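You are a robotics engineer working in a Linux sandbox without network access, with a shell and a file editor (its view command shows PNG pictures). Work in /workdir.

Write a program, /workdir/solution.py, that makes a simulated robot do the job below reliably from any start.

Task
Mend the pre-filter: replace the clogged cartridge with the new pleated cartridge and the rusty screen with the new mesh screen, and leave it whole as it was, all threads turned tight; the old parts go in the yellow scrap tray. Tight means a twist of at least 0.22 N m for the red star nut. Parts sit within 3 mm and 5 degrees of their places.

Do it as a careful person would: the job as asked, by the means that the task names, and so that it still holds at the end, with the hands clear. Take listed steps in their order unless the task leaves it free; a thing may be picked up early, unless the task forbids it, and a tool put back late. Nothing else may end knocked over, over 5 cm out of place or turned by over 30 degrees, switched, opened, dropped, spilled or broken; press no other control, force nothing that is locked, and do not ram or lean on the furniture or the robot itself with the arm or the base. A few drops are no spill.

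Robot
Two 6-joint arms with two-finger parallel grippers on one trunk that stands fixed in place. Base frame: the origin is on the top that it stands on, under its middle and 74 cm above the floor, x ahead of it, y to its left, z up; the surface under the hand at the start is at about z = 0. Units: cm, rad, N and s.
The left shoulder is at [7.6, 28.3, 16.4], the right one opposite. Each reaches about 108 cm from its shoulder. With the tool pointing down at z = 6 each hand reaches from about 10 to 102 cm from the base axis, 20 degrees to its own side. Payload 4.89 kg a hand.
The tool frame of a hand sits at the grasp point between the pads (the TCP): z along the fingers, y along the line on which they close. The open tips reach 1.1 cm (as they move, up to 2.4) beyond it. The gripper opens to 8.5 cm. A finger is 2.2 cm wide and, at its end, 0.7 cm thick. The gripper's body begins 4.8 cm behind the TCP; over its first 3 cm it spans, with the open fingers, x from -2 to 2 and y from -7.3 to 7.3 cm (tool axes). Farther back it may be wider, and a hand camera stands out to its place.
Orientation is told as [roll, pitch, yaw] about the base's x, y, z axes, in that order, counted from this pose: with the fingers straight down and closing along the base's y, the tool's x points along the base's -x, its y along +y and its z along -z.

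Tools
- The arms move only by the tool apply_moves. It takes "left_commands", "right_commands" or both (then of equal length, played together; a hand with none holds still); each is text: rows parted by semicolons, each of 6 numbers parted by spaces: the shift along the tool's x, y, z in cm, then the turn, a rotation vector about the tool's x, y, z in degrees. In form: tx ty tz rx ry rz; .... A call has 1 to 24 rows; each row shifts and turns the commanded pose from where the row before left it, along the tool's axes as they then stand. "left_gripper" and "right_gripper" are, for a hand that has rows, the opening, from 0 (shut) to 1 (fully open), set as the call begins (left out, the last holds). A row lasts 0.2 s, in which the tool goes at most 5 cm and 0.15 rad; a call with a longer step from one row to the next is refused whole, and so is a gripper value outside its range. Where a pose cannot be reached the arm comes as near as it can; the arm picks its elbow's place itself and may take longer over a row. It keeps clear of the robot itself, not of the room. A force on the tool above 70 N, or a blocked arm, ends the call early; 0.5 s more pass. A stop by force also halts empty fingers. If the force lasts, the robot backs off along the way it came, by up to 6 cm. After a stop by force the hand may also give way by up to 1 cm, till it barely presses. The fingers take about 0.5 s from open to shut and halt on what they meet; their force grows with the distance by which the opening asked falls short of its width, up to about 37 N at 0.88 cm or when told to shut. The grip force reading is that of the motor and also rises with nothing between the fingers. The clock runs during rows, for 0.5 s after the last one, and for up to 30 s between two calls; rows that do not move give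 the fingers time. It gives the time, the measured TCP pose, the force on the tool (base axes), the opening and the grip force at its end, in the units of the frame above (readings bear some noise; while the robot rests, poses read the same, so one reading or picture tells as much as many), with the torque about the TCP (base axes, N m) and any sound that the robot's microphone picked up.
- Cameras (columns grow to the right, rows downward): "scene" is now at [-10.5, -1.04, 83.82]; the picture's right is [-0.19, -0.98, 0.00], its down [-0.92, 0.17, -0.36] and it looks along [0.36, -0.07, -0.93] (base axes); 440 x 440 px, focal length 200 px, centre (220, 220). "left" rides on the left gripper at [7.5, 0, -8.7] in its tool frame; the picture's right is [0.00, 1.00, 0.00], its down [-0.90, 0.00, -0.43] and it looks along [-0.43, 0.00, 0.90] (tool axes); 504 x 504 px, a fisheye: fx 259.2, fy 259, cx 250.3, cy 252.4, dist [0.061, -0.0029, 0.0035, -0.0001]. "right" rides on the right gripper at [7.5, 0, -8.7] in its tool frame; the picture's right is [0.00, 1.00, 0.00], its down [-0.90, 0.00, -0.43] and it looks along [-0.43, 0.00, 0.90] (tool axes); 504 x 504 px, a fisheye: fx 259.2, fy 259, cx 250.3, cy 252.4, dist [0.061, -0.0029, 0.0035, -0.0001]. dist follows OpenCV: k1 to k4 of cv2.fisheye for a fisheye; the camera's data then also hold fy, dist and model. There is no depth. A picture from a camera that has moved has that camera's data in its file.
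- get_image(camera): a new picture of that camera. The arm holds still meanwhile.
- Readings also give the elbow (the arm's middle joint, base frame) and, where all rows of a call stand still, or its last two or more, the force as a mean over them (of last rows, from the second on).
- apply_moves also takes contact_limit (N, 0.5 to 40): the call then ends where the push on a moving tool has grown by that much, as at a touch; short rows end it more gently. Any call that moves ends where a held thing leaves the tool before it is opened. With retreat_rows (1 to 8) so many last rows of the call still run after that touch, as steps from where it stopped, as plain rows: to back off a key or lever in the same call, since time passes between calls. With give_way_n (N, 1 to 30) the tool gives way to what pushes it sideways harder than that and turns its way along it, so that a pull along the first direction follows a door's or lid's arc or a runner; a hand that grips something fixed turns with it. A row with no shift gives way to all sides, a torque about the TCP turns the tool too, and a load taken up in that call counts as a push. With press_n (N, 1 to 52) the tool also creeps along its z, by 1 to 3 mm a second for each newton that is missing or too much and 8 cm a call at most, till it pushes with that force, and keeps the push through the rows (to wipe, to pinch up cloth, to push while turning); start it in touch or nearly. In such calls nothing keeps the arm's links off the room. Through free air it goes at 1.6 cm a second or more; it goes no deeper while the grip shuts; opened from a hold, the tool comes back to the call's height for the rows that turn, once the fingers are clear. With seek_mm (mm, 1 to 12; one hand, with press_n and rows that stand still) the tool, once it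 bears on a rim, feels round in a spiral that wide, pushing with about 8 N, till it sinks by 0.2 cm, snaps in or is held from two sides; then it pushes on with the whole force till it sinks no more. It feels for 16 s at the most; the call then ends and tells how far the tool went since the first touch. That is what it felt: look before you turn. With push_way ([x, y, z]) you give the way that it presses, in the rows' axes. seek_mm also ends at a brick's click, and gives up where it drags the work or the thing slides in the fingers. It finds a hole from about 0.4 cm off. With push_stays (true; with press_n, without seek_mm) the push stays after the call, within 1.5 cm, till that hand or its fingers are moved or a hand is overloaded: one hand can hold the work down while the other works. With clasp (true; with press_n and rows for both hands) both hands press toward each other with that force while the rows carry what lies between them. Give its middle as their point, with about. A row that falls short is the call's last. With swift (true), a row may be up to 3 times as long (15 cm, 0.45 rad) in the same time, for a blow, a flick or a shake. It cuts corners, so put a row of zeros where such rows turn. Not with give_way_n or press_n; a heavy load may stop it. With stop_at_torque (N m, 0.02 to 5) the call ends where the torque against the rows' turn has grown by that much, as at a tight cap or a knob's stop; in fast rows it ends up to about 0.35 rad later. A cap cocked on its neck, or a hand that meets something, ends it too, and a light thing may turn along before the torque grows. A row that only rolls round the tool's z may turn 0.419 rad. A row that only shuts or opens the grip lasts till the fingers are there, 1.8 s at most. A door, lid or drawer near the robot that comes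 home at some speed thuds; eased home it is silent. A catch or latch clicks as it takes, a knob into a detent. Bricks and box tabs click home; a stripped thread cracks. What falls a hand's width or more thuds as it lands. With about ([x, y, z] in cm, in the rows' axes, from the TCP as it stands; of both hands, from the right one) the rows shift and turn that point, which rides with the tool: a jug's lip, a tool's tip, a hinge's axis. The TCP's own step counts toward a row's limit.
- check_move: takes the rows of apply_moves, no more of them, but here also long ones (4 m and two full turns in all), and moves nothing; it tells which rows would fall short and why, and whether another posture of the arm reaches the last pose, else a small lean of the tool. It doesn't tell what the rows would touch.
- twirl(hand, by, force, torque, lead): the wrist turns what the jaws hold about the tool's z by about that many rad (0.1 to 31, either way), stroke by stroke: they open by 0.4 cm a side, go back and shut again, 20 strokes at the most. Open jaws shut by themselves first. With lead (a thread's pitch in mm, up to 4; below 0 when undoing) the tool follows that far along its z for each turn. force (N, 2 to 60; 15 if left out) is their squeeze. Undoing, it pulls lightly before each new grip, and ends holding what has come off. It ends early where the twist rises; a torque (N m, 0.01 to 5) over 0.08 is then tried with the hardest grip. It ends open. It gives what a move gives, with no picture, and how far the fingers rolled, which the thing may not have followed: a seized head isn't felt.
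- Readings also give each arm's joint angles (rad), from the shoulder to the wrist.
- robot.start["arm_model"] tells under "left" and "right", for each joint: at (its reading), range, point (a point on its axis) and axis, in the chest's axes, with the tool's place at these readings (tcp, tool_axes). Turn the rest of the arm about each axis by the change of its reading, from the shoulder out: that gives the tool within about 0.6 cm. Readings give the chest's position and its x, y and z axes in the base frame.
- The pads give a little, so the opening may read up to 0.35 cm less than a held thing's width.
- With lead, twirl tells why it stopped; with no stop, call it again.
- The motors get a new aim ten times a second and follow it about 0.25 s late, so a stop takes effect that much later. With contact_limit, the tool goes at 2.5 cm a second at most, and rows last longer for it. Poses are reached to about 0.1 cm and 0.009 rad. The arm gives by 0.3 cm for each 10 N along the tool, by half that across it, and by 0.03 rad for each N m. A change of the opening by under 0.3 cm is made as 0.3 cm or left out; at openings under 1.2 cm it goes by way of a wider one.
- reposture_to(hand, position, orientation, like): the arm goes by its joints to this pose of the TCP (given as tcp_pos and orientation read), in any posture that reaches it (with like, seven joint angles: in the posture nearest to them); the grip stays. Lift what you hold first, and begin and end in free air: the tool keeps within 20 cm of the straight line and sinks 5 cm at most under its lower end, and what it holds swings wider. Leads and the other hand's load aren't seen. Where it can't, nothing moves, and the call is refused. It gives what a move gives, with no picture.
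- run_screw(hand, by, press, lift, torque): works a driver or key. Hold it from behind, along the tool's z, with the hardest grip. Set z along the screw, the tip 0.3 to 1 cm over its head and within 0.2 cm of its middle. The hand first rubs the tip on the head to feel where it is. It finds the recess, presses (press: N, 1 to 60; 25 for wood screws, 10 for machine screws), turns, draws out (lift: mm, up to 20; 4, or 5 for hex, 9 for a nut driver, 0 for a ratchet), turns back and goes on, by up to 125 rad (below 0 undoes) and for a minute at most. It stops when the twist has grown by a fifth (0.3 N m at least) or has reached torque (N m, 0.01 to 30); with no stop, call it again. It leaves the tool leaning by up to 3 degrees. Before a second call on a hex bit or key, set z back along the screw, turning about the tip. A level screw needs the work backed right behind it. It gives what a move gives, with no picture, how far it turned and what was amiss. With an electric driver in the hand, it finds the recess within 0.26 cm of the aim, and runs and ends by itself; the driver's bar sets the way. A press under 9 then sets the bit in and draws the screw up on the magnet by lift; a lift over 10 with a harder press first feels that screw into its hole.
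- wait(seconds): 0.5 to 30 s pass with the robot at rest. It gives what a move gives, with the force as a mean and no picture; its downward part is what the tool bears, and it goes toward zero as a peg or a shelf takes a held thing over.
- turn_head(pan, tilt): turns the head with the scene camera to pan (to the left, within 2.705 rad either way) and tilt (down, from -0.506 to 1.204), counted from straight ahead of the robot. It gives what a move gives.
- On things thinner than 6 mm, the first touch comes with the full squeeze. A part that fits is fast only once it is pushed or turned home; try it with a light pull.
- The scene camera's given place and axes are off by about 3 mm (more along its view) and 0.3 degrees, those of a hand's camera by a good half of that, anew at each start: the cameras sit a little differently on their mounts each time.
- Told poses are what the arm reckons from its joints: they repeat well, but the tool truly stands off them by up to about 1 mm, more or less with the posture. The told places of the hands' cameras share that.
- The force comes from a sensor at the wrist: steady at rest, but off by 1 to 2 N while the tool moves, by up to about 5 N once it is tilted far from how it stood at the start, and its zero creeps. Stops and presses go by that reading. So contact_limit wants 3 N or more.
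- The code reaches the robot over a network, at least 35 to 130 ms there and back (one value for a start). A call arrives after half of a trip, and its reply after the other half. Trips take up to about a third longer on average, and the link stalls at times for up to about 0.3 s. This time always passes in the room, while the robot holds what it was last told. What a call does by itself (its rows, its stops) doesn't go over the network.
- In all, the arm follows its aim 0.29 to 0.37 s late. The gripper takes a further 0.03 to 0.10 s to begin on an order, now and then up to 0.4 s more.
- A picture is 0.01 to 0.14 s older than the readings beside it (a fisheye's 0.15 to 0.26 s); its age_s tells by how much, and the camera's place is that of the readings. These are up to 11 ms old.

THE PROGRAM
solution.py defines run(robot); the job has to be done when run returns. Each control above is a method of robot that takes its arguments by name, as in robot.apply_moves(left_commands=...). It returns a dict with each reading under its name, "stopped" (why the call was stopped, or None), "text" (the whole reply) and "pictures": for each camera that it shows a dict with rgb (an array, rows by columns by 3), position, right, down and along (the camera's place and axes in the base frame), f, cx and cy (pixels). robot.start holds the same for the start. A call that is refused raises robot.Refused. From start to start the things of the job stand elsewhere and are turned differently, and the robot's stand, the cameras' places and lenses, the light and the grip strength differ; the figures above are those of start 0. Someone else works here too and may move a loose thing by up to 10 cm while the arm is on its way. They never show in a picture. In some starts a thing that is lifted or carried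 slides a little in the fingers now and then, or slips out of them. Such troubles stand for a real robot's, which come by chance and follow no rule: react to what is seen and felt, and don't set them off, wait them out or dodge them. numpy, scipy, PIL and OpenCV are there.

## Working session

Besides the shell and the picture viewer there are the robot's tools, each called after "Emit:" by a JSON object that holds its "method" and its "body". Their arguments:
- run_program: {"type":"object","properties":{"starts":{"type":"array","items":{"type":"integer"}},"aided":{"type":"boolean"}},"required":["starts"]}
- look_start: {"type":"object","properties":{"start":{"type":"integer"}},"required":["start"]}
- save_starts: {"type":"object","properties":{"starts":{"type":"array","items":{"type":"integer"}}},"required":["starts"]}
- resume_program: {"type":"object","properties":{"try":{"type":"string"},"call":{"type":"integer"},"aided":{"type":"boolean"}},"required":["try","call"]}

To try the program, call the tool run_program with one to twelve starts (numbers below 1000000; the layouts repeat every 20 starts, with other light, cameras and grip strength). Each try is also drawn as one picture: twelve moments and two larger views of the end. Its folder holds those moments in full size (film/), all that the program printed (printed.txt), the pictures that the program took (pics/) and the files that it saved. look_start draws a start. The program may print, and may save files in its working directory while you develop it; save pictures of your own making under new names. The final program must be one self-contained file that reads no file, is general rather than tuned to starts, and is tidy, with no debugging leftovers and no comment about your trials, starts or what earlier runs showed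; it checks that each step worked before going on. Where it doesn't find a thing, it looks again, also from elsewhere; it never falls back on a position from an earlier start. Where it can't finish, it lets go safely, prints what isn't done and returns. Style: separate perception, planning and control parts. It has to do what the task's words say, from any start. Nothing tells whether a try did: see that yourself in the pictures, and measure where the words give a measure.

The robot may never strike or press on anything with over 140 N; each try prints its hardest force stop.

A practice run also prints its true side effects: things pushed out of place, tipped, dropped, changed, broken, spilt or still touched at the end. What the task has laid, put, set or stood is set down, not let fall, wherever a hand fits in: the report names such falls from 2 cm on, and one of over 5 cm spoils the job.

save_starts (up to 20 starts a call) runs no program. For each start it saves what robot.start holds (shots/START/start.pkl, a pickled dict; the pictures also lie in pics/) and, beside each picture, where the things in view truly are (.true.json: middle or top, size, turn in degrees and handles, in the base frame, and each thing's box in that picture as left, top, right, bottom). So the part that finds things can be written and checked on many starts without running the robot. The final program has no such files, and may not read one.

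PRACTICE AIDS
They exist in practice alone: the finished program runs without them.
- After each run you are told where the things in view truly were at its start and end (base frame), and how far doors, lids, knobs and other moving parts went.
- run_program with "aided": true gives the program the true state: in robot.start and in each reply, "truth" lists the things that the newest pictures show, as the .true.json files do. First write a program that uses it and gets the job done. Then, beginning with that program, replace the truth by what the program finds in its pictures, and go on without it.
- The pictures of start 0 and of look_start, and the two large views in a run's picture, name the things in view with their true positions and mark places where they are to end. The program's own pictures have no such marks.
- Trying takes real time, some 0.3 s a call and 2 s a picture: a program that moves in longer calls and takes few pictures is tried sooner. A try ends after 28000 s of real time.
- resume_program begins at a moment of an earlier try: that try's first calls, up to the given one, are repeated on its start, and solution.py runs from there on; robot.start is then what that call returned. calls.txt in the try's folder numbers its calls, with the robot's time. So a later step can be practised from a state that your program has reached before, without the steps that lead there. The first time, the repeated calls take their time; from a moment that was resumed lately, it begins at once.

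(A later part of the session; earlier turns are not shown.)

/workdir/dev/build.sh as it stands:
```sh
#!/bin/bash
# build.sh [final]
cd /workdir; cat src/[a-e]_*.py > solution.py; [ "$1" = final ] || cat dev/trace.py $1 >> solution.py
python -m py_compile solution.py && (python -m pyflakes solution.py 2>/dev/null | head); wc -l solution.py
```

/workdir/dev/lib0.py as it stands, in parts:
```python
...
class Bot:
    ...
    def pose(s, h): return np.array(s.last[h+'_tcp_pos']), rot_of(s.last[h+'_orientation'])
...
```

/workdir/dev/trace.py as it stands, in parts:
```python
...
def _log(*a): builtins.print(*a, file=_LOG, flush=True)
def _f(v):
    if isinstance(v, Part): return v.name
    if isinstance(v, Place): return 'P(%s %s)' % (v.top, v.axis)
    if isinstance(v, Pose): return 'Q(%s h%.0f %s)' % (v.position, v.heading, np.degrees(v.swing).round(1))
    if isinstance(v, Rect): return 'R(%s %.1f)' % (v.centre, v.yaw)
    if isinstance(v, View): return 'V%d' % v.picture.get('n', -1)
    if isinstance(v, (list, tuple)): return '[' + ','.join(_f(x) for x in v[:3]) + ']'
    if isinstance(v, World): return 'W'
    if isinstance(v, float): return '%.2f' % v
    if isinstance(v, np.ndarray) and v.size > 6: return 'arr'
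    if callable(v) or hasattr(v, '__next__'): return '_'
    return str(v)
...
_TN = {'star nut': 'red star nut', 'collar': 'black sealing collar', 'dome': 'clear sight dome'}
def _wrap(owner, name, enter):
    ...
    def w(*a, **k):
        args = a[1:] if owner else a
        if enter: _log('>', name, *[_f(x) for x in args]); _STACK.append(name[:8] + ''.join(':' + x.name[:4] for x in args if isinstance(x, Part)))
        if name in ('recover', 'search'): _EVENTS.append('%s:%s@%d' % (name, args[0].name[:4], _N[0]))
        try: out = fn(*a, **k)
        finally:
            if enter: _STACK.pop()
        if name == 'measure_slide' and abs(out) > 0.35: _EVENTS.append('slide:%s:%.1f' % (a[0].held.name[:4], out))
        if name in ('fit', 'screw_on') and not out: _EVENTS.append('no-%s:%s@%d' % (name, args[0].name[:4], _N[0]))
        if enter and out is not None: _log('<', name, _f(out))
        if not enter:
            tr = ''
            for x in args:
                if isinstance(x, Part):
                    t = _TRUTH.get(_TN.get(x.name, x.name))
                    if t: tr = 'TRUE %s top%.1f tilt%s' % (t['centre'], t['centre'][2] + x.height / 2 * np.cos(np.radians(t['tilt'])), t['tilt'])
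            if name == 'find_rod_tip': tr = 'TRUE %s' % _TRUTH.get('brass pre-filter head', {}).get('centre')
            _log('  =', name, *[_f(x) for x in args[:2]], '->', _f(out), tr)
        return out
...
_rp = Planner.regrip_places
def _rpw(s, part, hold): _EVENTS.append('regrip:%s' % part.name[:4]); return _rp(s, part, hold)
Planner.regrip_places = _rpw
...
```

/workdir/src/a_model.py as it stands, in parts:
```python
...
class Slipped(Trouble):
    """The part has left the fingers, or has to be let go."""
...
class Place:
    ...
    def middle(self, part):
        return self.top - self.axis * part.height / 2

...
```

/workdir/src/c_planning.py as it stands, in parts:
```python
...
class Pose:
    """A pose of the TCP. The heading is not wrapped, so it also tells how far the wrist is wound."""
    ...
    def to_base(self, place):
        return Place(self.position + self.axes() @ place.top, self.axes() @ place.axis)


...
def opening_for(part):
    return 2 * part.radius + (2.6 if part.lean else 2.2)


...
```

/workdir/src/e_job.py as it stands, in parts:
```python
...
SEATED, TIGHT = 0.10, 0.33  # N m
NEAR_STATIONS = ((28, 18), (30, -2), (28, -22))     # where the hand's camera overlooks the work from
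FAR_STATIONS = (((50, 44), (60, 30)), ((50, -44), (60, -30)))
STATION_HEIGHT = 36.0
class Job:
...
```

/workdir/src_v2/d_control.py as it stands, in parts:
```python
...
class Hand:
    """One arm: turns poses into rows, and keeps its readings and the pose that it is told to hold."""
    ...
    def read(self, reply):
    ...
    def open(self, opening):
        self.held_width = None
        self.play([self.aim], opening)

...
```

```bash
cd /workdir; python - <<'E'
p='dev/trace.py'; s=open(p).read()
s=s.replace("    if isinstance(v, Rect):","    if isinstance(v, Grip): return 'G(%s o%.1f)' % (_f(v.pose), v.opening)\n    if isinstance(v, Rect):")
s=s.replace("""        if name in ('recover', 'search'): _EVENTS.append('%s:%s@%d' % (name, args[0].name[:4], _N[0]))
        try: out = fn(*a, **k)
""","""        if name == 'recover': _EVENTS.append('| %s@%d' % (args[0].name[:4], _N[0]))
        if name in ('nudge', 'feel_way_up'): _EVENTS.append(name[:4])
        if name == 'search': _TRUTH.pop(_TN.get(args[0].name, args[0].name), None)
        try: out = fn(*a, **k)
        except Trouble as e:
            if not getattr(e, 'seen', 0):
                e.seen = 1; _log('!!', name, e)
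                if not isinstance(e, Slipped) and name != 'travel': _EVENTS.append('!%s@%d' % (name[:6], _N[0]))
            raise
""")
s=s.replace("""        if name == 'measure_slide'""","""        if name == 'search':
            t = _TRUTH.get(_TN.get(args[0].name, args[0].name)); m = out.middle(args[0])
            _EVENTS.append('(%.0f,%.0f)%.0f%s' % (m[0], m[1], np.degrees(np.arccos(min(1, abs(out.axis[2])))), '/%d e%.1f' % (t['tilt'], np.linalg.norm(m - t['centre'])) if t else ''))
        if name == 'measure_slide'""")
s=s.replace("_EVENTS.append('regrip:%s' % part.name[:4])","_EVENTS.append('R')")
open(p,'w').write(s)
E
cat > dev/drop.py <<'E'


# ---- practice only: let parts go at random points of a carry
_D = dict(job=None, left=None, held=None, count=0, rng=None)
_P, _MAX = 0.5, 5
_init, _play = Job.__init__, Hand.play
def _init2(s, robot):
    _init(s, robot); _D['job'] = s; _D['rng'] = np.random.default_rng(int(robot.start['pictures']['scene']['rgb'].sum()))
Job.__init__ = _init2
def _play2(s, poses, opening=None, **o):
    job, rng = _D['job'], _D['rng']
    if job is None or s is not job.hand or not job.held:
        _D['held'] = None
        return _play(s, poses, opening, **o)
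    if _D['held'] is None:
        _D['held'] = job.held
        _D['left'] = rng.uniform(3, 50) if rng.random() < (_P if job.held_true else 0.1) and _D['count'] < _MAX else np.inf
    way = np.cumsum([np.linalg.norm(b.position - a.position) for a, b in zip([s.aim, *poses], poses)])
    if way[-1] < _D['left'] or opening is not None or 'stop_at_torque' in o:
        _D['left'] -= way[-1]
        return _play(s, poses, opening, **o)
    k = int(np.argmax(way >= _D['left'])); _D['count'] += 1; _D['left'] = np.inf
    if k and not _play(s, poses[:k], None, **o): return False
    rest = poses[k:k + 4]
    if np.linalg.norm(s.pose.to_base(job.hold).top[:2] - job.world.rod) > 3 and s.aim.position[2] > 14:
        tilt = np.r_[np.radians(rng.uniform(-7, 7, 2)), 0]
        _play(s, [Pose(s.aim.position, s.aim.heading, s.aim.swing + tilt * f) for f in (0.5, 1)])
        rest = [Pose(p.position, p.heading, p.swing + tilt * f) for p, f in zip(rest, (1, 1, 0.5, 0))]
    _log('@@ drop', job.held.name, s.pose.position); s.held_width = None
    _play(s, rest, opening_for(job.held))
    raise Slipped('dropped on purpose')
Hand.play = _play2
E
dev/build.sh dev/drop.py
```

```text
1515 solution.py
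```

Emit:
{"method": "run_program", "body": {"starts": [80,81,82,83,84,85], "aided": true}}

```text
start 80: the program ran to its end; ended at 15 s after 8 calls; force stops 0; side effects: none; picture: runs/014_start80/film.png
truly, at the start (base frame, cm): pleated cartridge middle [29.0, 24.7, 3.1], turned -138.0 degrees; mesh screen middle [10.0, 22.1, 2.9], turned 160.0 degrees; clear sight dome middle [17.0, 0.5, 9.9], turned -90.0 degrees; red star nut middle [17.0, 0.5, 17.2], turned -90.0 degrees; clogged cartridge middle [17.0, 0.5, 7.4], turned -90.0 degrees; rusty screen middle [17.0, 0.5, 12.4], turned -90.0 degrees; scrap tray top [17.0, -19.0, 1.0], turned -90.0 degrees; pre-filter leaflet middle [49.2, 2.1, 13.3], turned -88.0 degrees
truly, at the end (base frame, cm): pleated cartridge middle [29.0, 24.7, 3.1], turned -138.0 degrees; mesh screen middle [10.0, 22.1, 2.9], turned 160.0 degrees; clear sight dome middle [17.0, 0.5, 9.9], turned -90.0 degrees; red star nut middle [17.0, 0.5, 17.2], turned -90.0 degrees; clogged cartridge middle [17.0, 0.5, 7.4], turned -90.0 degrees; rusty screen middle [17.0, 0.5, 12.4], turned -90.0 degrees; scrap tray top [17.0, -19.0, 1.0], turned -90.0 degrees; yellow scrap tray middle [17.0, -19.0, 2.1], turned -90.0 degrees; pre-filter leaflet middle [49.2, 2.1, 13.3], turned -88.0 degrees; brass pre-filter head middle [17.0, 0.5, 9.2], turned -90.0 degrees; blue service board middle [17.0, 0.5, 0.3], turned -90.0 degrees
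Stopped: the arm did not get where it was sent. Not done: find the things; take off the star nut; take off the collar; take off the dome; scrap the rusty screen; scrap the clogged cartridge; fit the pleated cartridge; fit the mesh screen; fit the dome; fit the collar; screw on the star nut.
!survey@6
t 15 real 11 shots 2

start 81: the program ran to its end; ended at 15 s after 8 calls; force stops 0; side effects: none; picture: runs/014_start81/film.png
truly, at the start (base frame, cm): pleated cartridge middle [10.1, 23.6, 3.4], turned 62.0 degrees; mesh screen middle [22.3, 25.6, 2.9], turned 178.0 degrees; clear sight dome middle [17.0, 5.5, 9.9], turned -90.0 degrees; black sealing collar middle [17.0, 5.5, 15.8], turned -90.0 degrees; red star nut middle [17.0, 5.5, 17.2], turned -90.0 degrees; clogged cartridge middle [17.0, 5.5, 7.4], turned -90.0 degrees; rusty screen middle [17.0, 5.5, 12.4], turned -90.0 degrees; scrap tray top [17.0, -14.0, 1.0], turned -90.0 degrees; pre-filter leaflet middle [49.0, 5.9, 13.3], turned -95.0 degrees
truly, at the end (base frame, cm): pleated cartridge middle [10.1, 23.6, 3.4], turned 62.0 degrees; mesh screen middle [22.3, 25.6, 2.9], turned 178.0 degrees; clear sight dome middle [17.0, 5.5, 9.9], turned -90.0 degrees; red star nut middle [17.0, 5.5, 17.2], turned -90.0 degrees; clogged cartridge middle [17.0, 5.5, 7.4], turned -90.0 degrees; rusty screen middle [17.0, 5.5, 12.4], turned -90.0 degrees; scrap tray top [17.0, -14.0, 1.0], turned -90.0 degrees; yellow scrap tray middle [17.0, -14.0, 2.1], turned -90.0 degrees; pre-filter leaflet middle [49.0, 5.9, 13.3], turned -95.0 degrees; brass pre-filter head middle [17.0, 5.5, 9.2], turned -90.0 degrees
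Stopped: the arm did not get where it was sent. Not done: find the things; take off the star nut; take off the collar; take off the dome; scrap the rusty screen; scrap the clogged cartridge; fit the pleated cartridge; fit the mesh screen; fit the dome; fit the collar; screw on the star nut.
!survey@6
t 15 real 12 shots 2

start 82: the program ran to its end; ended at 15 s after 8 calls; force stops 0; side effects: none; picture: runs/014_start82/film.png
truly, at the start (base frame, cm): pleated cartridge middle [28.1, 22.7, 3.2], turned 70.0 degrees; mesh screen middle [10.4, 24.6, 2.9], turned 147.0 degrees; clear sight dome middle [17.0, 0.5, 9.9], turned -90.0 degrees; black sealing collar middle [17.0, 0.5, 15.8], turned -90.0 degrees; red star nut middle [17.0, 0.5, 17.2], turned -90.0 degrees; clogged cartridge middle [17.0, 0.5, 7.4], turned -90.0 degrees; rusty screen middle [17.0, 0.5, 12.4], turned -90.0 degrees; scrap tray top [17.0, -19.0, 1.0], turned -90.0 degrees; pre-filter leaflet middle [48.1, 5.3, 13.3], turned -91.0 degrees
truly, at the end (base frame, cm): pleated cartridge middle [28.1, 22.7, 3.2], turned 70.0 degrees; mesh screen middle [10.4, 24.6, 2.9], turned 147.0 degrees; clear sight dome middle [17.0, 0.5, 9.9], turned -90.0 degrees; red star nut middle [17.0, 0.5, 17.2], turned -90.0 degrees; clogged cartridge middle [17.0, 0.5, 7.4], turned -90.0 degrees; rusty screen middle [17.0, 0.5, 12.4], turned -90.0 degrees; scrap tray top [17.0, -19.0, 1.0], turned -90.0 degrees; yellow scrap tray middle [17.0, -19.0, 2.1], turned -90.0 degrees; brass pre-filter head middle [17.0, 0.5, 9.2], turned -90.0 degrees; pre-filter leaflet middle [48.1, 5.3, 13.3], turned -91.0 degrees; blue service board middle [17.0, 0.5, 0.3], turned -90.0 degrees
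Stopped: the arm did not get where it was sent. Not done: find the things; take off the star nut; take off the collar; take off the dome; scrap the rusty screen; scrap the clogged cartridge; fit the pleated cartridge; fit the mesh screen; fit the dome; fit the collar; screw on the star nut.
!survey@6
t 15 real 12 shots 2

start 83: the program ran to its end; ended at 14 s after 8 calls; force stops 0; side effects: none; picture: runs/014_start83/film.png
truly, at the start (base frame, cm): pleated cartridge middle [12.1, 21.3, 3.4], turned -164.0 degrees; mesh screen middle [10.2, 11.3, 2.9], turned -126.0 degrees; clear sight dome middle [17.0, 0.5, 9.9], turned -90.0 degrees; red star nut middle [17.0, 0.5, 17.2], turned -90.0 degrees; clogged cartridge middle [17.0, 0.5, 7.4], turned -90.0 degrees; rusty screen middle [17.0, 0.5, 12.4], turned -90.0 degrees; scrap tray top [17.0, -19.0, 1.0], turned -90.0 degrees; pre-filter leaflet middle [49.6, 10.3, 13.3], turned -103.0 degrees
truly, at the end (base frame, cm): pleated cartridge middle [12.1, 21.3, 3.4], turned -164.0 degrees; mesh screen middle [10.2, 11.3, 2.9], turned -126.0 degrees; clear sight dome middle [17.0, 0.5, 9.9], turned -90.0 degrees; red star nut middle [17.0, 0.5, 17.2], turned -90.0 degrees; clogged cartridge middle [17.0, 0.5, 7.4], turned -90.0 degrees; rusty screen middle [17.0, 0.5, 12.4], turned -90.0 degrees; scrap tray top [17.0, -19.0, 1.0], turned -90.0 degrees; yellow scrap tray middle [17.0, -19.0, 2.1], turned -90.0 degrees; brass pre-filter head middle [17.0, 0.5, 9.2], turned -90.0 degrees; blue service board middle [17.0, 0.5, 0.3], turned -90.0 degrees
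Stopped: the arm did not get where it was sent. Not done: find the things; take off the star nut; take off the collar; take off the dome; scrap the rusty screen; scrap the clogged cartridge; fit the pleated cartridge; fit the mesh screen; fit the dome; fit the collar; screw on the star nut.
!survey@6
t 14 real 12 shots 2

start 84: the program ran to its end; ended at 15 s after 8 calls; force stops 0; side effects: none; picture: runs/014_start84/film.png
truly, at the start (base frame, cm): pleated cartridge middle [13.4, 17.5, 3.4], turned -74.0 degrees; mesh screen middle [28.3, 23.1, 2.6], turned 82.0 degrees; clear sight dome middle [17.0, 0.5, 9.9], turned -90.0 degrees; red star nut middle [17.0, 0.5, 17.2], turned -90.0 degrees; clogged cartridge middle [17.0, 0.5, 7.4], turned -90.0 degrees; rusty screen middle [17.0, 0.5, 12.4], turned -90.0 degrees; scrap tray top [17.0, -19.0, 1.0], turned -90.0 degrees; pre-filter leaflet middle [48.8, 7.5, 13.3], turned -83.0 degrees
truly, at the end (base frame, cm): pleated cartridge middle [13.4, 17.5, 3.4], turned -74.0 degrees; mesh screen middle [28.3, 23.1, 2.6], turned 82.0 degrees; clear sight dome middle [17.0, 0.5, 9.9], turned -90.0 degrees; red star nut middle [17.0, 0.5, 17.2], turned -90.0 degrees; clogged cartridge middle [17.0, 0.5, 7.4], turned -90.0 degrees; rusty screen middle [17.0, 0.5, 12.4], turned -90.0 degrees; scrap tray top [17.0, -19.0, 1.0], turned -90.0 degrees; yellow scrap tray middle [17.0, -19.0, 2.1], turned -90.0 degrees; brass pre-filter head middle [17.0, 0.5, 9.2], turned -90.0 degrees; blue service board middle [17.0, 0.5, 0.3], turned -90.0 degrees; pre-filter leaflet middle [48.8, 7.5, 13.3], turned -83.0 degrees
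Stopped: the arm did not get where it was sent. Not done: find the things; take off the star nut; take off the collar; take off the dome; scrap the rusty screen; scrap the clogged cartridge; fit the pleated cartridge; fit the mesh screen; fit the dome; fit the collar; screw on the star nut.
!survey@6
t 15 real 11 shots 2

start 85: the program ran to its end; ended at 13 s after 8 calls; force stops 0; side effects: none; picture: runs/014_start85/film.png
truly, at the start (base frame, cm): pleated cartridge middle [9.2, 6.3, 3.4], turned -179.0 degrees; mesh screen middle [12.9, 15.2, 2.9], turned 91.0 degrees; clear sight dome middle [17.0, -4.5, 9.9], turned -90.0 degrees; black sealing collar middle [17.0, -4.5, 15.8], turned -90.0 degrees; red star nut middle [17.0, -4.5, 17.2], turned -90.0 degrees; clogged cartridge middle [17.0, -4.5, 7.4], turned -90.0 degrees; rusty screen middle [17.0, -4.5, 12.4], turned -90.0 degrees; scrap tray top [17.0, -24.0, 1.0], turned -90.0 degrees; pre-filter leaflet middle [45.4, 0.7, 13.3], turned -91.0 degrees
truly, at the end (base frame, cm): pleated cartridge middle [9.2, 6.3, 3.4], turned -179.0 degrees; mesh screen middle [12.9, 15.2, 2.9], turned 91.0 degrees; clear sight dome middle [17.0, -4.5, 9.9], turned -90.0 degrees; red star nut middle [17.0, -4.5, 17.2], turned -90.0 degrees; clogged cartridge middle [17.0, -4.5, 7.4], turned -90.0 degrees; rusty screen middle [17.0, -4.5, 12.4], turned -90.0 degrees; scrap tray top [17.0, -24.0, 1.0], turned -90.0 degrees; yellow scrap tray middle [17.0, -24.0, 2.1], turned -90.0 degrees; pre-filter leaflet middle [45.4, 0.7, 13.3], turned -91.0 degrees; brass pre-filter head middle [17.0, -4.5, 9.2], turned -90.0 degrees; blue service board middle [17.0, -4.5, 0.3], turned -90.0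 degrees
Stopped: the arm did not get where it was sent. Not done: find the things; take off the star nut; take off the collar; take off the dome; scrap the rusty screen; scrap the clogged cartridge; fit the pleated cartridge; fit the mesh screen; fit the dome; fit the collar; screw on the star nut.
!survey@6
t 13 real 9 shots 2
```

```bash
cd /workdir; cat runs/014_start80/log.txt | cut -c1-250; grep -h -B1 -A3 "travel \[Q(\[ *28\. *-28" runs/012_*/log.txt | cut -c1-220 | head -24; grep -h "check" runs/012_*/log.txt | cut -c12-120 | sed 's/[0-9.]\+/N/g' | sort | uniq -c | sort -rn | head -5
```

```text
> clear_the_view
> survey
   #2 t8 appl p[27.96,18.0,36.05] F[-0.1,0.2,0.3] Tz0.00 w8.51  
   #3 shot 0
   #4 t11 appl p[29.98,-2.02,35.98] F[-0.1,0.7,0.5] Tz0.00 w8.51  
   #5 shot 1
   #6 t13 appl p[28.16,-20.29,35.96] F[0.6,0.5,0.1] Tz-0.01 w8.51  
!! survey the arm did not get where it was sent
> withdraw
   #7 t14 appl{gripper: 1.0} p[28.16,-20.27,36.04] F[0.3,0.8,-0.1] Tz-0.01 w8.51  
   #8 t15 appl p[28.16,-20.27,36.05] F[0.1,0.7,0.0] Tz-0.01 w8.51  
> search dome [ 22.29 -20.66   3.92]
> travel [Q([ 28. -28.  36.] h0 [0. 0. 0.]),Q([ 28. -28.  36.] h-30 [0. 0. 0.]),Q([ 28. -28.  36.] h30 [0. 0. 0.])] 8.50
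   #313 check : row 3, 4, 5, 6, 7 (row 3: the arm would meet the other arm; short by 3.3 cm and 0.
   #314 check : row 6, 7, 8 (row 6: the arm would meet the other arm; short by 2.6 cm and 0.122 ra
   #315 check : row 3, 4, 5, 6, 7, 8 (row 3: the arm would meet the other arm; short by 3.6 cm and
--
> search dome [ 22.53 -19.14   3.96]
> travel [Q([ 28. -28.  36.] h0 [0. 0. 0.]),Q([ 28. -28.  36.] h-30 [0. 0. 0.]),Q([ 28. -28.  36.] h30 [0. 0. 0.])] 8.50
   #341 check : row 3, 4, 5, 6, 7 (row 3: the arm would meet the other arm; short by 1.4 cm and 0.
   #342 check : row 6, 7, 8 (row 6: the arm would meet the other arm; short by 2.5 cm and 0.105 ra
   #343 check : row 4, 5, 6, 7, 8 (row 4: the arm would meet the other arm; short by 1.2 cm and 0.
--
> search dome [ 22.36 -20.63   3.84]
> travel [Q([ 28. -28.  36.] h0 [0. 0. 0.]),Q([ 28. -28.  36.] h-30 [0. 0. 0.]),Q([ 28. -28.  36.] h30 [0. 0. 0.])] 8.50
   #374 check : row 3, 4, 5, 6, 7 (row 3: the arm would meet the other arm; short by 3.3 cm and 0.
   #375 check : row 6, 7, 8 (row 6: the arm would meet the other arm; short by 2.6 cm and 0.122 ra
   #376 check : row 3, 4, 5, 6, 7, 8 (row 3: the arm would meet the other arm; short by 3.5 cm and
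--
> search dome [ 22.35 -20.65   3.9 ]
> travel [Q([ 28. -28.  36.] h0 [0. 0. 0.]),Q([ 28. -28.  36.] h-30 [0. 0. 0.]),Q([ 28. -28.  36.] h30 [0. 0. 0.])] 8.50
   #404 check : row 3, 4, 5, 6, 7 (row 3: the arm would meet the other arm; short by 3.3 cm and 0.
   #405 check : row 6, 7, 8 (row 6: the arm would meet the other arm; short by 2.6 cm and 0.122 ra
   #406 check : row 3, 4, 5, 6, 7, 8 (row 3: the arm would meet the other arm; short by 3.6 cm and
--
    141 ck : row N (row N: the arm would meet the other arm; short by N cm and N rad; ano
    119 ck : row N, N, N, N (row N: the arm would meet the other arm; short by N cm and N
     86 ck : row N, N, N (row N: the arm would meet the other arm; short by N cm and N ra
     60 ck : row N, N, N, N, N (row N: the arm would meet the other arm; short by N cm and N
     34 ck : row N, N, N, N, N, N (row N: the arm would meet the other arm; short by N cm and
```

```bash
cd /workdir; sed -i 's/NEAR_STATIONS = ((28, 18), (30, -2), (28, -22))/NEAR_STATIONS = ((28, 20), (32, 2), (29, -16))/; s/((50, -44), (60, -30)))/((52, -34), (62, -22)))/' src/e_job.py; dev/build.sh dev/drop.py
```

```text
1515 solution.py
```

Emit:
{"method": "run_program", "body": {"starts": [80,81,82,83,84,85], "aided": true}}

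```text
start 80: the program ran to its end; ended at 554 s after 375 calls; force stops 5, the hardest at 70 N; side effects: none; picture: runs/015_start80/film.png
truly, at the start (base frame, cm): pleated cartridge middle [29.0, 24.7, 3.1], turned -138.0 degrees; mesh screen middle [10.0, 22.1, 2.9], turned 160.0 degrees; clear sight dome middle [17.0, 0.5, 9.9], turned -90.0 degrees; red star nut middle [17.0, 0.5, 17.2], turned -90.0 degrees; clogged cartridge middle [17.0, 0.5, 7.4], turned -90.0 degrees; rusty screen middle [17.0, 0.5, 12.4], turned -90.0 degrees; scrap tray top [17.0, -19.0, 1.0], turned -90.0 degrees; pre-filter leaflet middle [49.2, 2.1, 13.3], turned -88.0 degrees
truly, at the end (base frame, cm): pleated cartridge middle [29.0, 24.7, 3.1], turned -138.0 degrees; mesh screen middle [10.0, 22.1, 2.8], turned 160.0 degrees; clear sight dome middle [16.9, 0.5, 10.0], turned -97.0 degrees; black sealing collar middle [32.2, -16.9, 0.5], turned -89.0 degrees; red star nut middle [31.0, -9.1, 0.9], turned -131.0 degrees; rusty screen middle [17.0, 0.5, 12.4], turned -90.0 degrees; scrap tray top [17.0, -19.0, 1.0], turned -90.0 degrees
Stopped: the arm did not get where it was sent. Not done: take off the dome; scrap the rusty screen; scrap the clogged cartridge; fit the pleated cartridge; fit the mesh screen; fit the dome; fit the collar; screw on the star nut.
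| star@53 (36,-9)5/180 e0.1 | star@79 (37,2)9/0 e0.3 R | star@119 (31,-9)16/0 e0.1 R | dome@189 (73,62)90/0 e83.8 (73,62)90/0 e83.2 (73,62)89/0 e83.8 (73,62)90/0 e83.8 (73,61)90/0 e83.1 (73,62)90/0 e83.8
t 554 real 671 shots 68

start 81: the program ran to its end; ended at 1166 s after 657 calls; force stops 0; side effects: none; picture: runs/015_start81/film.png
truly, at the start (base frame, cm): pleated cartridge middle [10.1, 23.6, 3.4], turned 62.0 degrees; mesh screen middle [22.3, 25.6, 2.9], turned 178.0 degrees; clear sight dome middle [17.0, 5.5, 9.9], turned -90.0 degrees; black sealing collar middle [17.0, 5.5, 15.8], turned -90.0 degrees; red star nut middle [17.0, 5.5, 17.2], turned -90.0 degrees; clogged cartridge middle [17.0, 5.5, 7.4], turned -90.0 degrees; rusty screen middle [17.0, 5.5, 12.4], turned -90.0 degrees; scrap tray top [17.0, -14.0, 1.0], turned -90.0 degrees; pre-filter leaflet middle [49.0, 5.9, 13.3], turned -95.0 degrees
truly, at the end (base frame, cm): mesh screen middle [17.2, 5.6, 12.3], turned 178.0 degrees; clear sight dome middle [17.2, 5.6, 9.9], turned 174.0 degrees; black sealing collar middle [17.1, 5.6, 15.8], turned -171.0 degrees; red star nut middle [17.1, 5.5, 17.2], turned -132.0 degrees; clogged cartridge middle [20.1, -14.8, 3.7], turned -102.0 degrees; rusty screen middle [14.2, -12.9, 3.2], turned -92.0 degrees; scrap tray top [17.0, -14.0, 1.0], turned -90.0 degrees; pre-filter leaflet middle [49.2, 5.9, 13.3], turned -94.0 degrees; brass pre-filter head middle [17.1, 5.6, 9.1], turned -90.0 degrees; blue service board middle [17.1, 5.5, 0.3], turned -90.0 degrees; yellow scrap tray middle [17.0, -14.0, 2.1], turned -90.0 degrees
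Stopped: the arm did not get where it was sent. Not done: screw on the star nut.
| star@53 (30,4)14/180 e0.2 R | star@74 (36,-8)84/90 e0.2 R | star@116 (31,-6)12 R | dome@296 (46,-21)85/90 e0.7 R (33,6)85/90 e0.0 R feel R (33,6)88/90 e0.2 R | dome@390 (35,10)88/90 e0.2 R feel R (33,6)88/90 e0.3 R feel | dome@484 (32,5)0/0 e0.3 feel no-screw_on:star@652 !unscre@653
t 1166 real 1508 shots 81

start 82: the program ran to its end; ended at 488 s after 289 calls; force stops 1, the hardest at 70 N; side effects: none; picture: runs/015_start82/film.png
truly, at the start (base frame, cm): pleated cartridge middle [28.1, 22.7, 3.2], turned 70.0 degrees; mesh screen middle [10.4, 24.6, 2.9], turned 147.0 degrees; clear sight dome middle [17.0, 0.5, 9.9], turned -90.0 degrees; black sealing collar middle [17.0, 0.5, 15.8], turned -90.0 degrees; red star nut middle [17.0, 0.5, 17.2], turned -90.0 degrees; clogged cartridge middle [17.0, 0.5, 7.4], turned -90.0 degrees; rusty screen middle [17.0, 0.5, 12.4], turned -90.0 degrees; scrap tray top [17.0, -19.0, 1.0], turned -90.0 degrees; pre-filter leaflet middle [48.1, 5.3, 13.3], turned -91.0 degrees
truly, at the end (base frame, cm): pleated cartridge middle [28.1, 22.7, 3.2], turned 70.0 degrees; mesh screen middle [10.4, 24.6, 2.8], turned 147.0 degrees; clear sight dome middle [17.1, 0.5, 10.0], turned -97.0 degrees; black sealing collar middle [32.2, -19.1, 0.5], turned 162.0 degrees; red star nut middle [31.0, -10.9, 0.9], turned -132.0 degrees; clogged cartridge middle [17.0, 0.5, 7.4], turned -90.0 degrees; rusty screen middle [17.0, 0.5, 12.4], turned -90.0 degrees; scrap tray top [17.0, -19.0, 1.0], turned -90.0 degrees; yellow scrap tray middle [17.0, -19.0, 2.1], turned -90.0 degrees; pre-filter leaflet middle [48.1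, 5.3, 13.3], turned -91.0 degrees; brass pre-filter head middle [17.0, 0.5, 9.2], turned -90.0 degrees; blue service board middle [17.0, 0.5, 0.3], turned -90.0 degrees
Stopped: the arm did not get where it was sent. Not done: take off the dome; scrap the rusty screen; scrap the clogged cartridge; fit the pleated cartridge; fit the mesh screen; fit the dome; fit the collar; screw on the star nut.
| star@53 (24,-9)87/90 e0.2 R (31,0)89/90 e0.1 R | coll@135 (34,-18)7/0 e0.5 !come_o@146 (34,-19)42/0 e0.3 R | coll@191 (33,-21)55/180 e0.3 R | dome@250 (73,62)88/0 e83.6
t 488 real 576 shots 43

start 83: the program ran to its end; ended at 985 s after 581 calls; force stops 1, the hardest at 70 N; side effects: none; picture: runs/015_start83/film.png
truly, at the start (base frame, cm): pleated cartridge middle [12.1, 21.3, 3.4], turned -164.0 degrees; mesh screen middle [10.2, 11.3, 2.9], turned -126.0 degrees; clear sight dome middle [17.0, 0.5, 9.9], turned -90.0 degrees; red star nut middle [17.0, 0.5, 17.2], turned -90.0 degrees; clogged cartridge middle [17.0, 0.5, 7.4], turned -90.0 degrees; rusty screen middle [17.0, 0.5, 12.4], turned -90.0 degrees; scrap tray top [17.0, -19.0, 1.0], turned -90.0 degrees; pre-filter leaflet middle [49.6, 10.3, 13.3], turned -103.0 degrees
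truly, at the end (base frame, cm): mesh screen middle [16.9, 0.5, 12.3], turned -156.0 degrees; clear sight dome middle [17.0, 0.6, 9.9], turned -90.0 degrees; black sealing collar middle [17.0, 0.5, 15.8], turned -109.0 degrees; red star nut middle [17.0, 0.6, 17.2], turned -147.0 degrees; clogged cartridge middle [19.6, -17.7, 3.7], turned -91.0 degrees; rusty screen middle [13.8, -19.7, 3.2], turned -70.0 degrees; scrap tray top [17.0, -19.0, 1.0], turned -90.0 degrees; brass pre-filter head middle [16.9, 0.6, 9.1], turned -90.0 degrees; pre-filter leaflet middle [49.6, 10.3, 13.3], turned -103.0 degrees; blue service board middle [17.0, 0.5, 0.3], turned -90.0 degrees; yellow scrap tray middle [17.0, -19.0, 2.1], turned -90.0 degrees
Stopped: the arm did not get where it was sent. Not done: screw on the star nut.
| star@58 (22,-10)0/180 e0.4 | coll@103 (30,0)6 !take_h@125 (32,1)13 R | coll@169 (33,-20)83 R | coll@213 (32,-17)38 R | coll@255 (31,-18)7 !come_o@266 (31,-18)15 R slide:dome:0.6 no-screw_on:star@576 !unscre@577
t 985 real 1302 shots 81

start 84: the program ran to its end; ended at 658 s after 430 calls; force stops 0; side effects: prefilter old cartridge was dropped, not set down; picture: runs/015_start84/film.png
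truly, at the start (base frame, cm): pleated cartridge middle [13.4, 17.5, 3.4], turned -74.0 degrees; mesh screen middle [28.3, 23.1, 2.6], turned 82.0 degrees; clear sight dome middle [17.0, 0.5, 9.9], turned -90.0 degrees; red star nut middle [17.0, 0.5, 17.2], turned -90.0 degrees; clogged cartridge middle [17.0, 0.5, 7.4], turned -90.0 degrees; rusty screen middle [17.0, 0.5, 12.4], turned -90.0 degrees; scrap tray top [17.0, -19.0, 1.0], turned -90.0 degrees; pre-filter leaflet middle [48.8, 7.5, 13.3], turned -83.0 degrees
truly, at the end (base frame, cm): pleated cartridge middle [13.4, 17.5, 3.3], turned -74.0 degrees; mesh screen middle [28.3, 23.1, 2.6], turned 82.0 degrees; clear sight dome middle [32.0, -0.9, 5.4], turned -90.0 degrees; black sealing collar middle [32.1, -19.1, 0.5], turned -88.0 degrees; red star nut middle [32.0, -11.0, 0.9], turned 87.0 degrees; clogged cartridge middle [17.1, 0.5, 7.3], turned -93.0 degrees; rusty screen middle [31.6, 11.4, 2.0], turned 82.0 degrees; scrap tray top [17.0, -19.0, 1.0], turned -90.0 degrees; pre-filter leaflet middle [48.8, 7.5, 13.3], turned -83.0 degrees; brass pre-filter head middle [17.0, 0.5, 9.1], turned -90.0 degrees; blue service board middle [17.0, 0.5, 0.3], turned -90.0 degrees; yellow scrap tray middle [17.0, -19.0, 2.1], turned -90.0 degrees
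Stopped: the clogged cartridge could not be gripped. Not done: scrap the clogged cartridge; fit the pleated cartridge; fit the mesh screen; fit the dome; fit the collar; screw on the star nut.
| coll@73 (22,4)80/90 e0.2 R | rust@155 (14,-17)3/0 e0.3 R | clog@229 (14,-18)53/0 e19.2 R (29,8)87/0 e15.7 R (31,9)86/0 e17.6 !take_h@313 (32,10)86/0 e18.2 !take_h@336 (32,10)86/0 e18.1 !take_h@359 (32,11)86/0 e18.7 !take_h@382 (32,11)86/0 e19.1 !take_h@405 (32,11)86/0 e19.2 !take_h@428
t 658 real 738 shots 62

start 85: the program ran to its end; ended at 400 s after 246 calls; force stops 0; side effects: none; picture: runs/015_start85/film.png
truly, at the start (base frame, cm): pleated cartridge middle [9.2, 6.3, 3.4], turned -179.0 degrees; mesh screen middle [12.9, 15.2, 2.9], turned 91.0 degrees; clear sight dome middle [17.0, -4.5, 9.9], turned -90.0 degrees; black sealing collar middle [17.0, -4.5, 15.8], turned -90.0 degrees; red star nut middle [17.0, -4.5, 17.2], turned -90.0 degrees; clogged cartridge middle [17.0, -4.5, 7.4], turned -90.0 degrees; rusty screen middle [17.0, -4.5, 12.4], turned -90.0 degrees; scrap tray top [17.0, -24.0, 1.0], turned -90.0 degrees; pre-filter leaflet middle [45.4, 0.7, 13.3], turned -91.0 degrees
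truly, at the end (base frame, cm): 
Stopped: there is no clear way for the hand. Not done: take off the collar; take off the dome; scrap the rusty screen; scrap the clogged cartridge; fit the pleated cartridge; fit the mesh screen; fit the dome; fit the collar; screw on the star nut.
| coll@76 (30,-19)15/0 e0.5 !come_o@87 (30,-19)13/0 e0.5 !come_o@102 (30,-19)13/0 e0.5 !come_o@117 (30,-19)12/0 e0.5 !come_o@132 (30,-19)13/0 e0.5 !come_o@147 (30,-19)14/0 e0.4 R | coll@191 (31,-21)54/0 e0.3 R | coll@233 (34,-3)6 !come_o@244
t 400 real 517 shots 49
```

```bash
cd /workdir && ls && wc -l src/*.py && cat dev/build.sh && ls runs | tail -20
```

```text
__pycache__
dev
pics
runs
shots
solution.py
src
src_v1
src_v2
start0
v
  141 src/a_model.py
  320 src/b_perception.py
  360 src/c_planning.py
   95 src/d_control.py
  479 src/e_job.py
 1395 total
#!/bin/bash
# build.sh [final]
cd /workdir; cat src/[a-e]_*.py > solution.py; [ "$1" = final ] || cat dev/trace.py $1 >> solution.py
python -m py_compile solution.py && (python -m pyflakes solution.py 2>/dev/null | head); wc -l solution.py
012_start51
012_start52
013_start73
013_start74
013_start75
013_start76
013_start78
013_start79
014_start80
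014_start81
014_start82
014_start83
014_start84
014_start85
015_start80
015_start81
015_start82
015_start83
015_start84
015_start85
```

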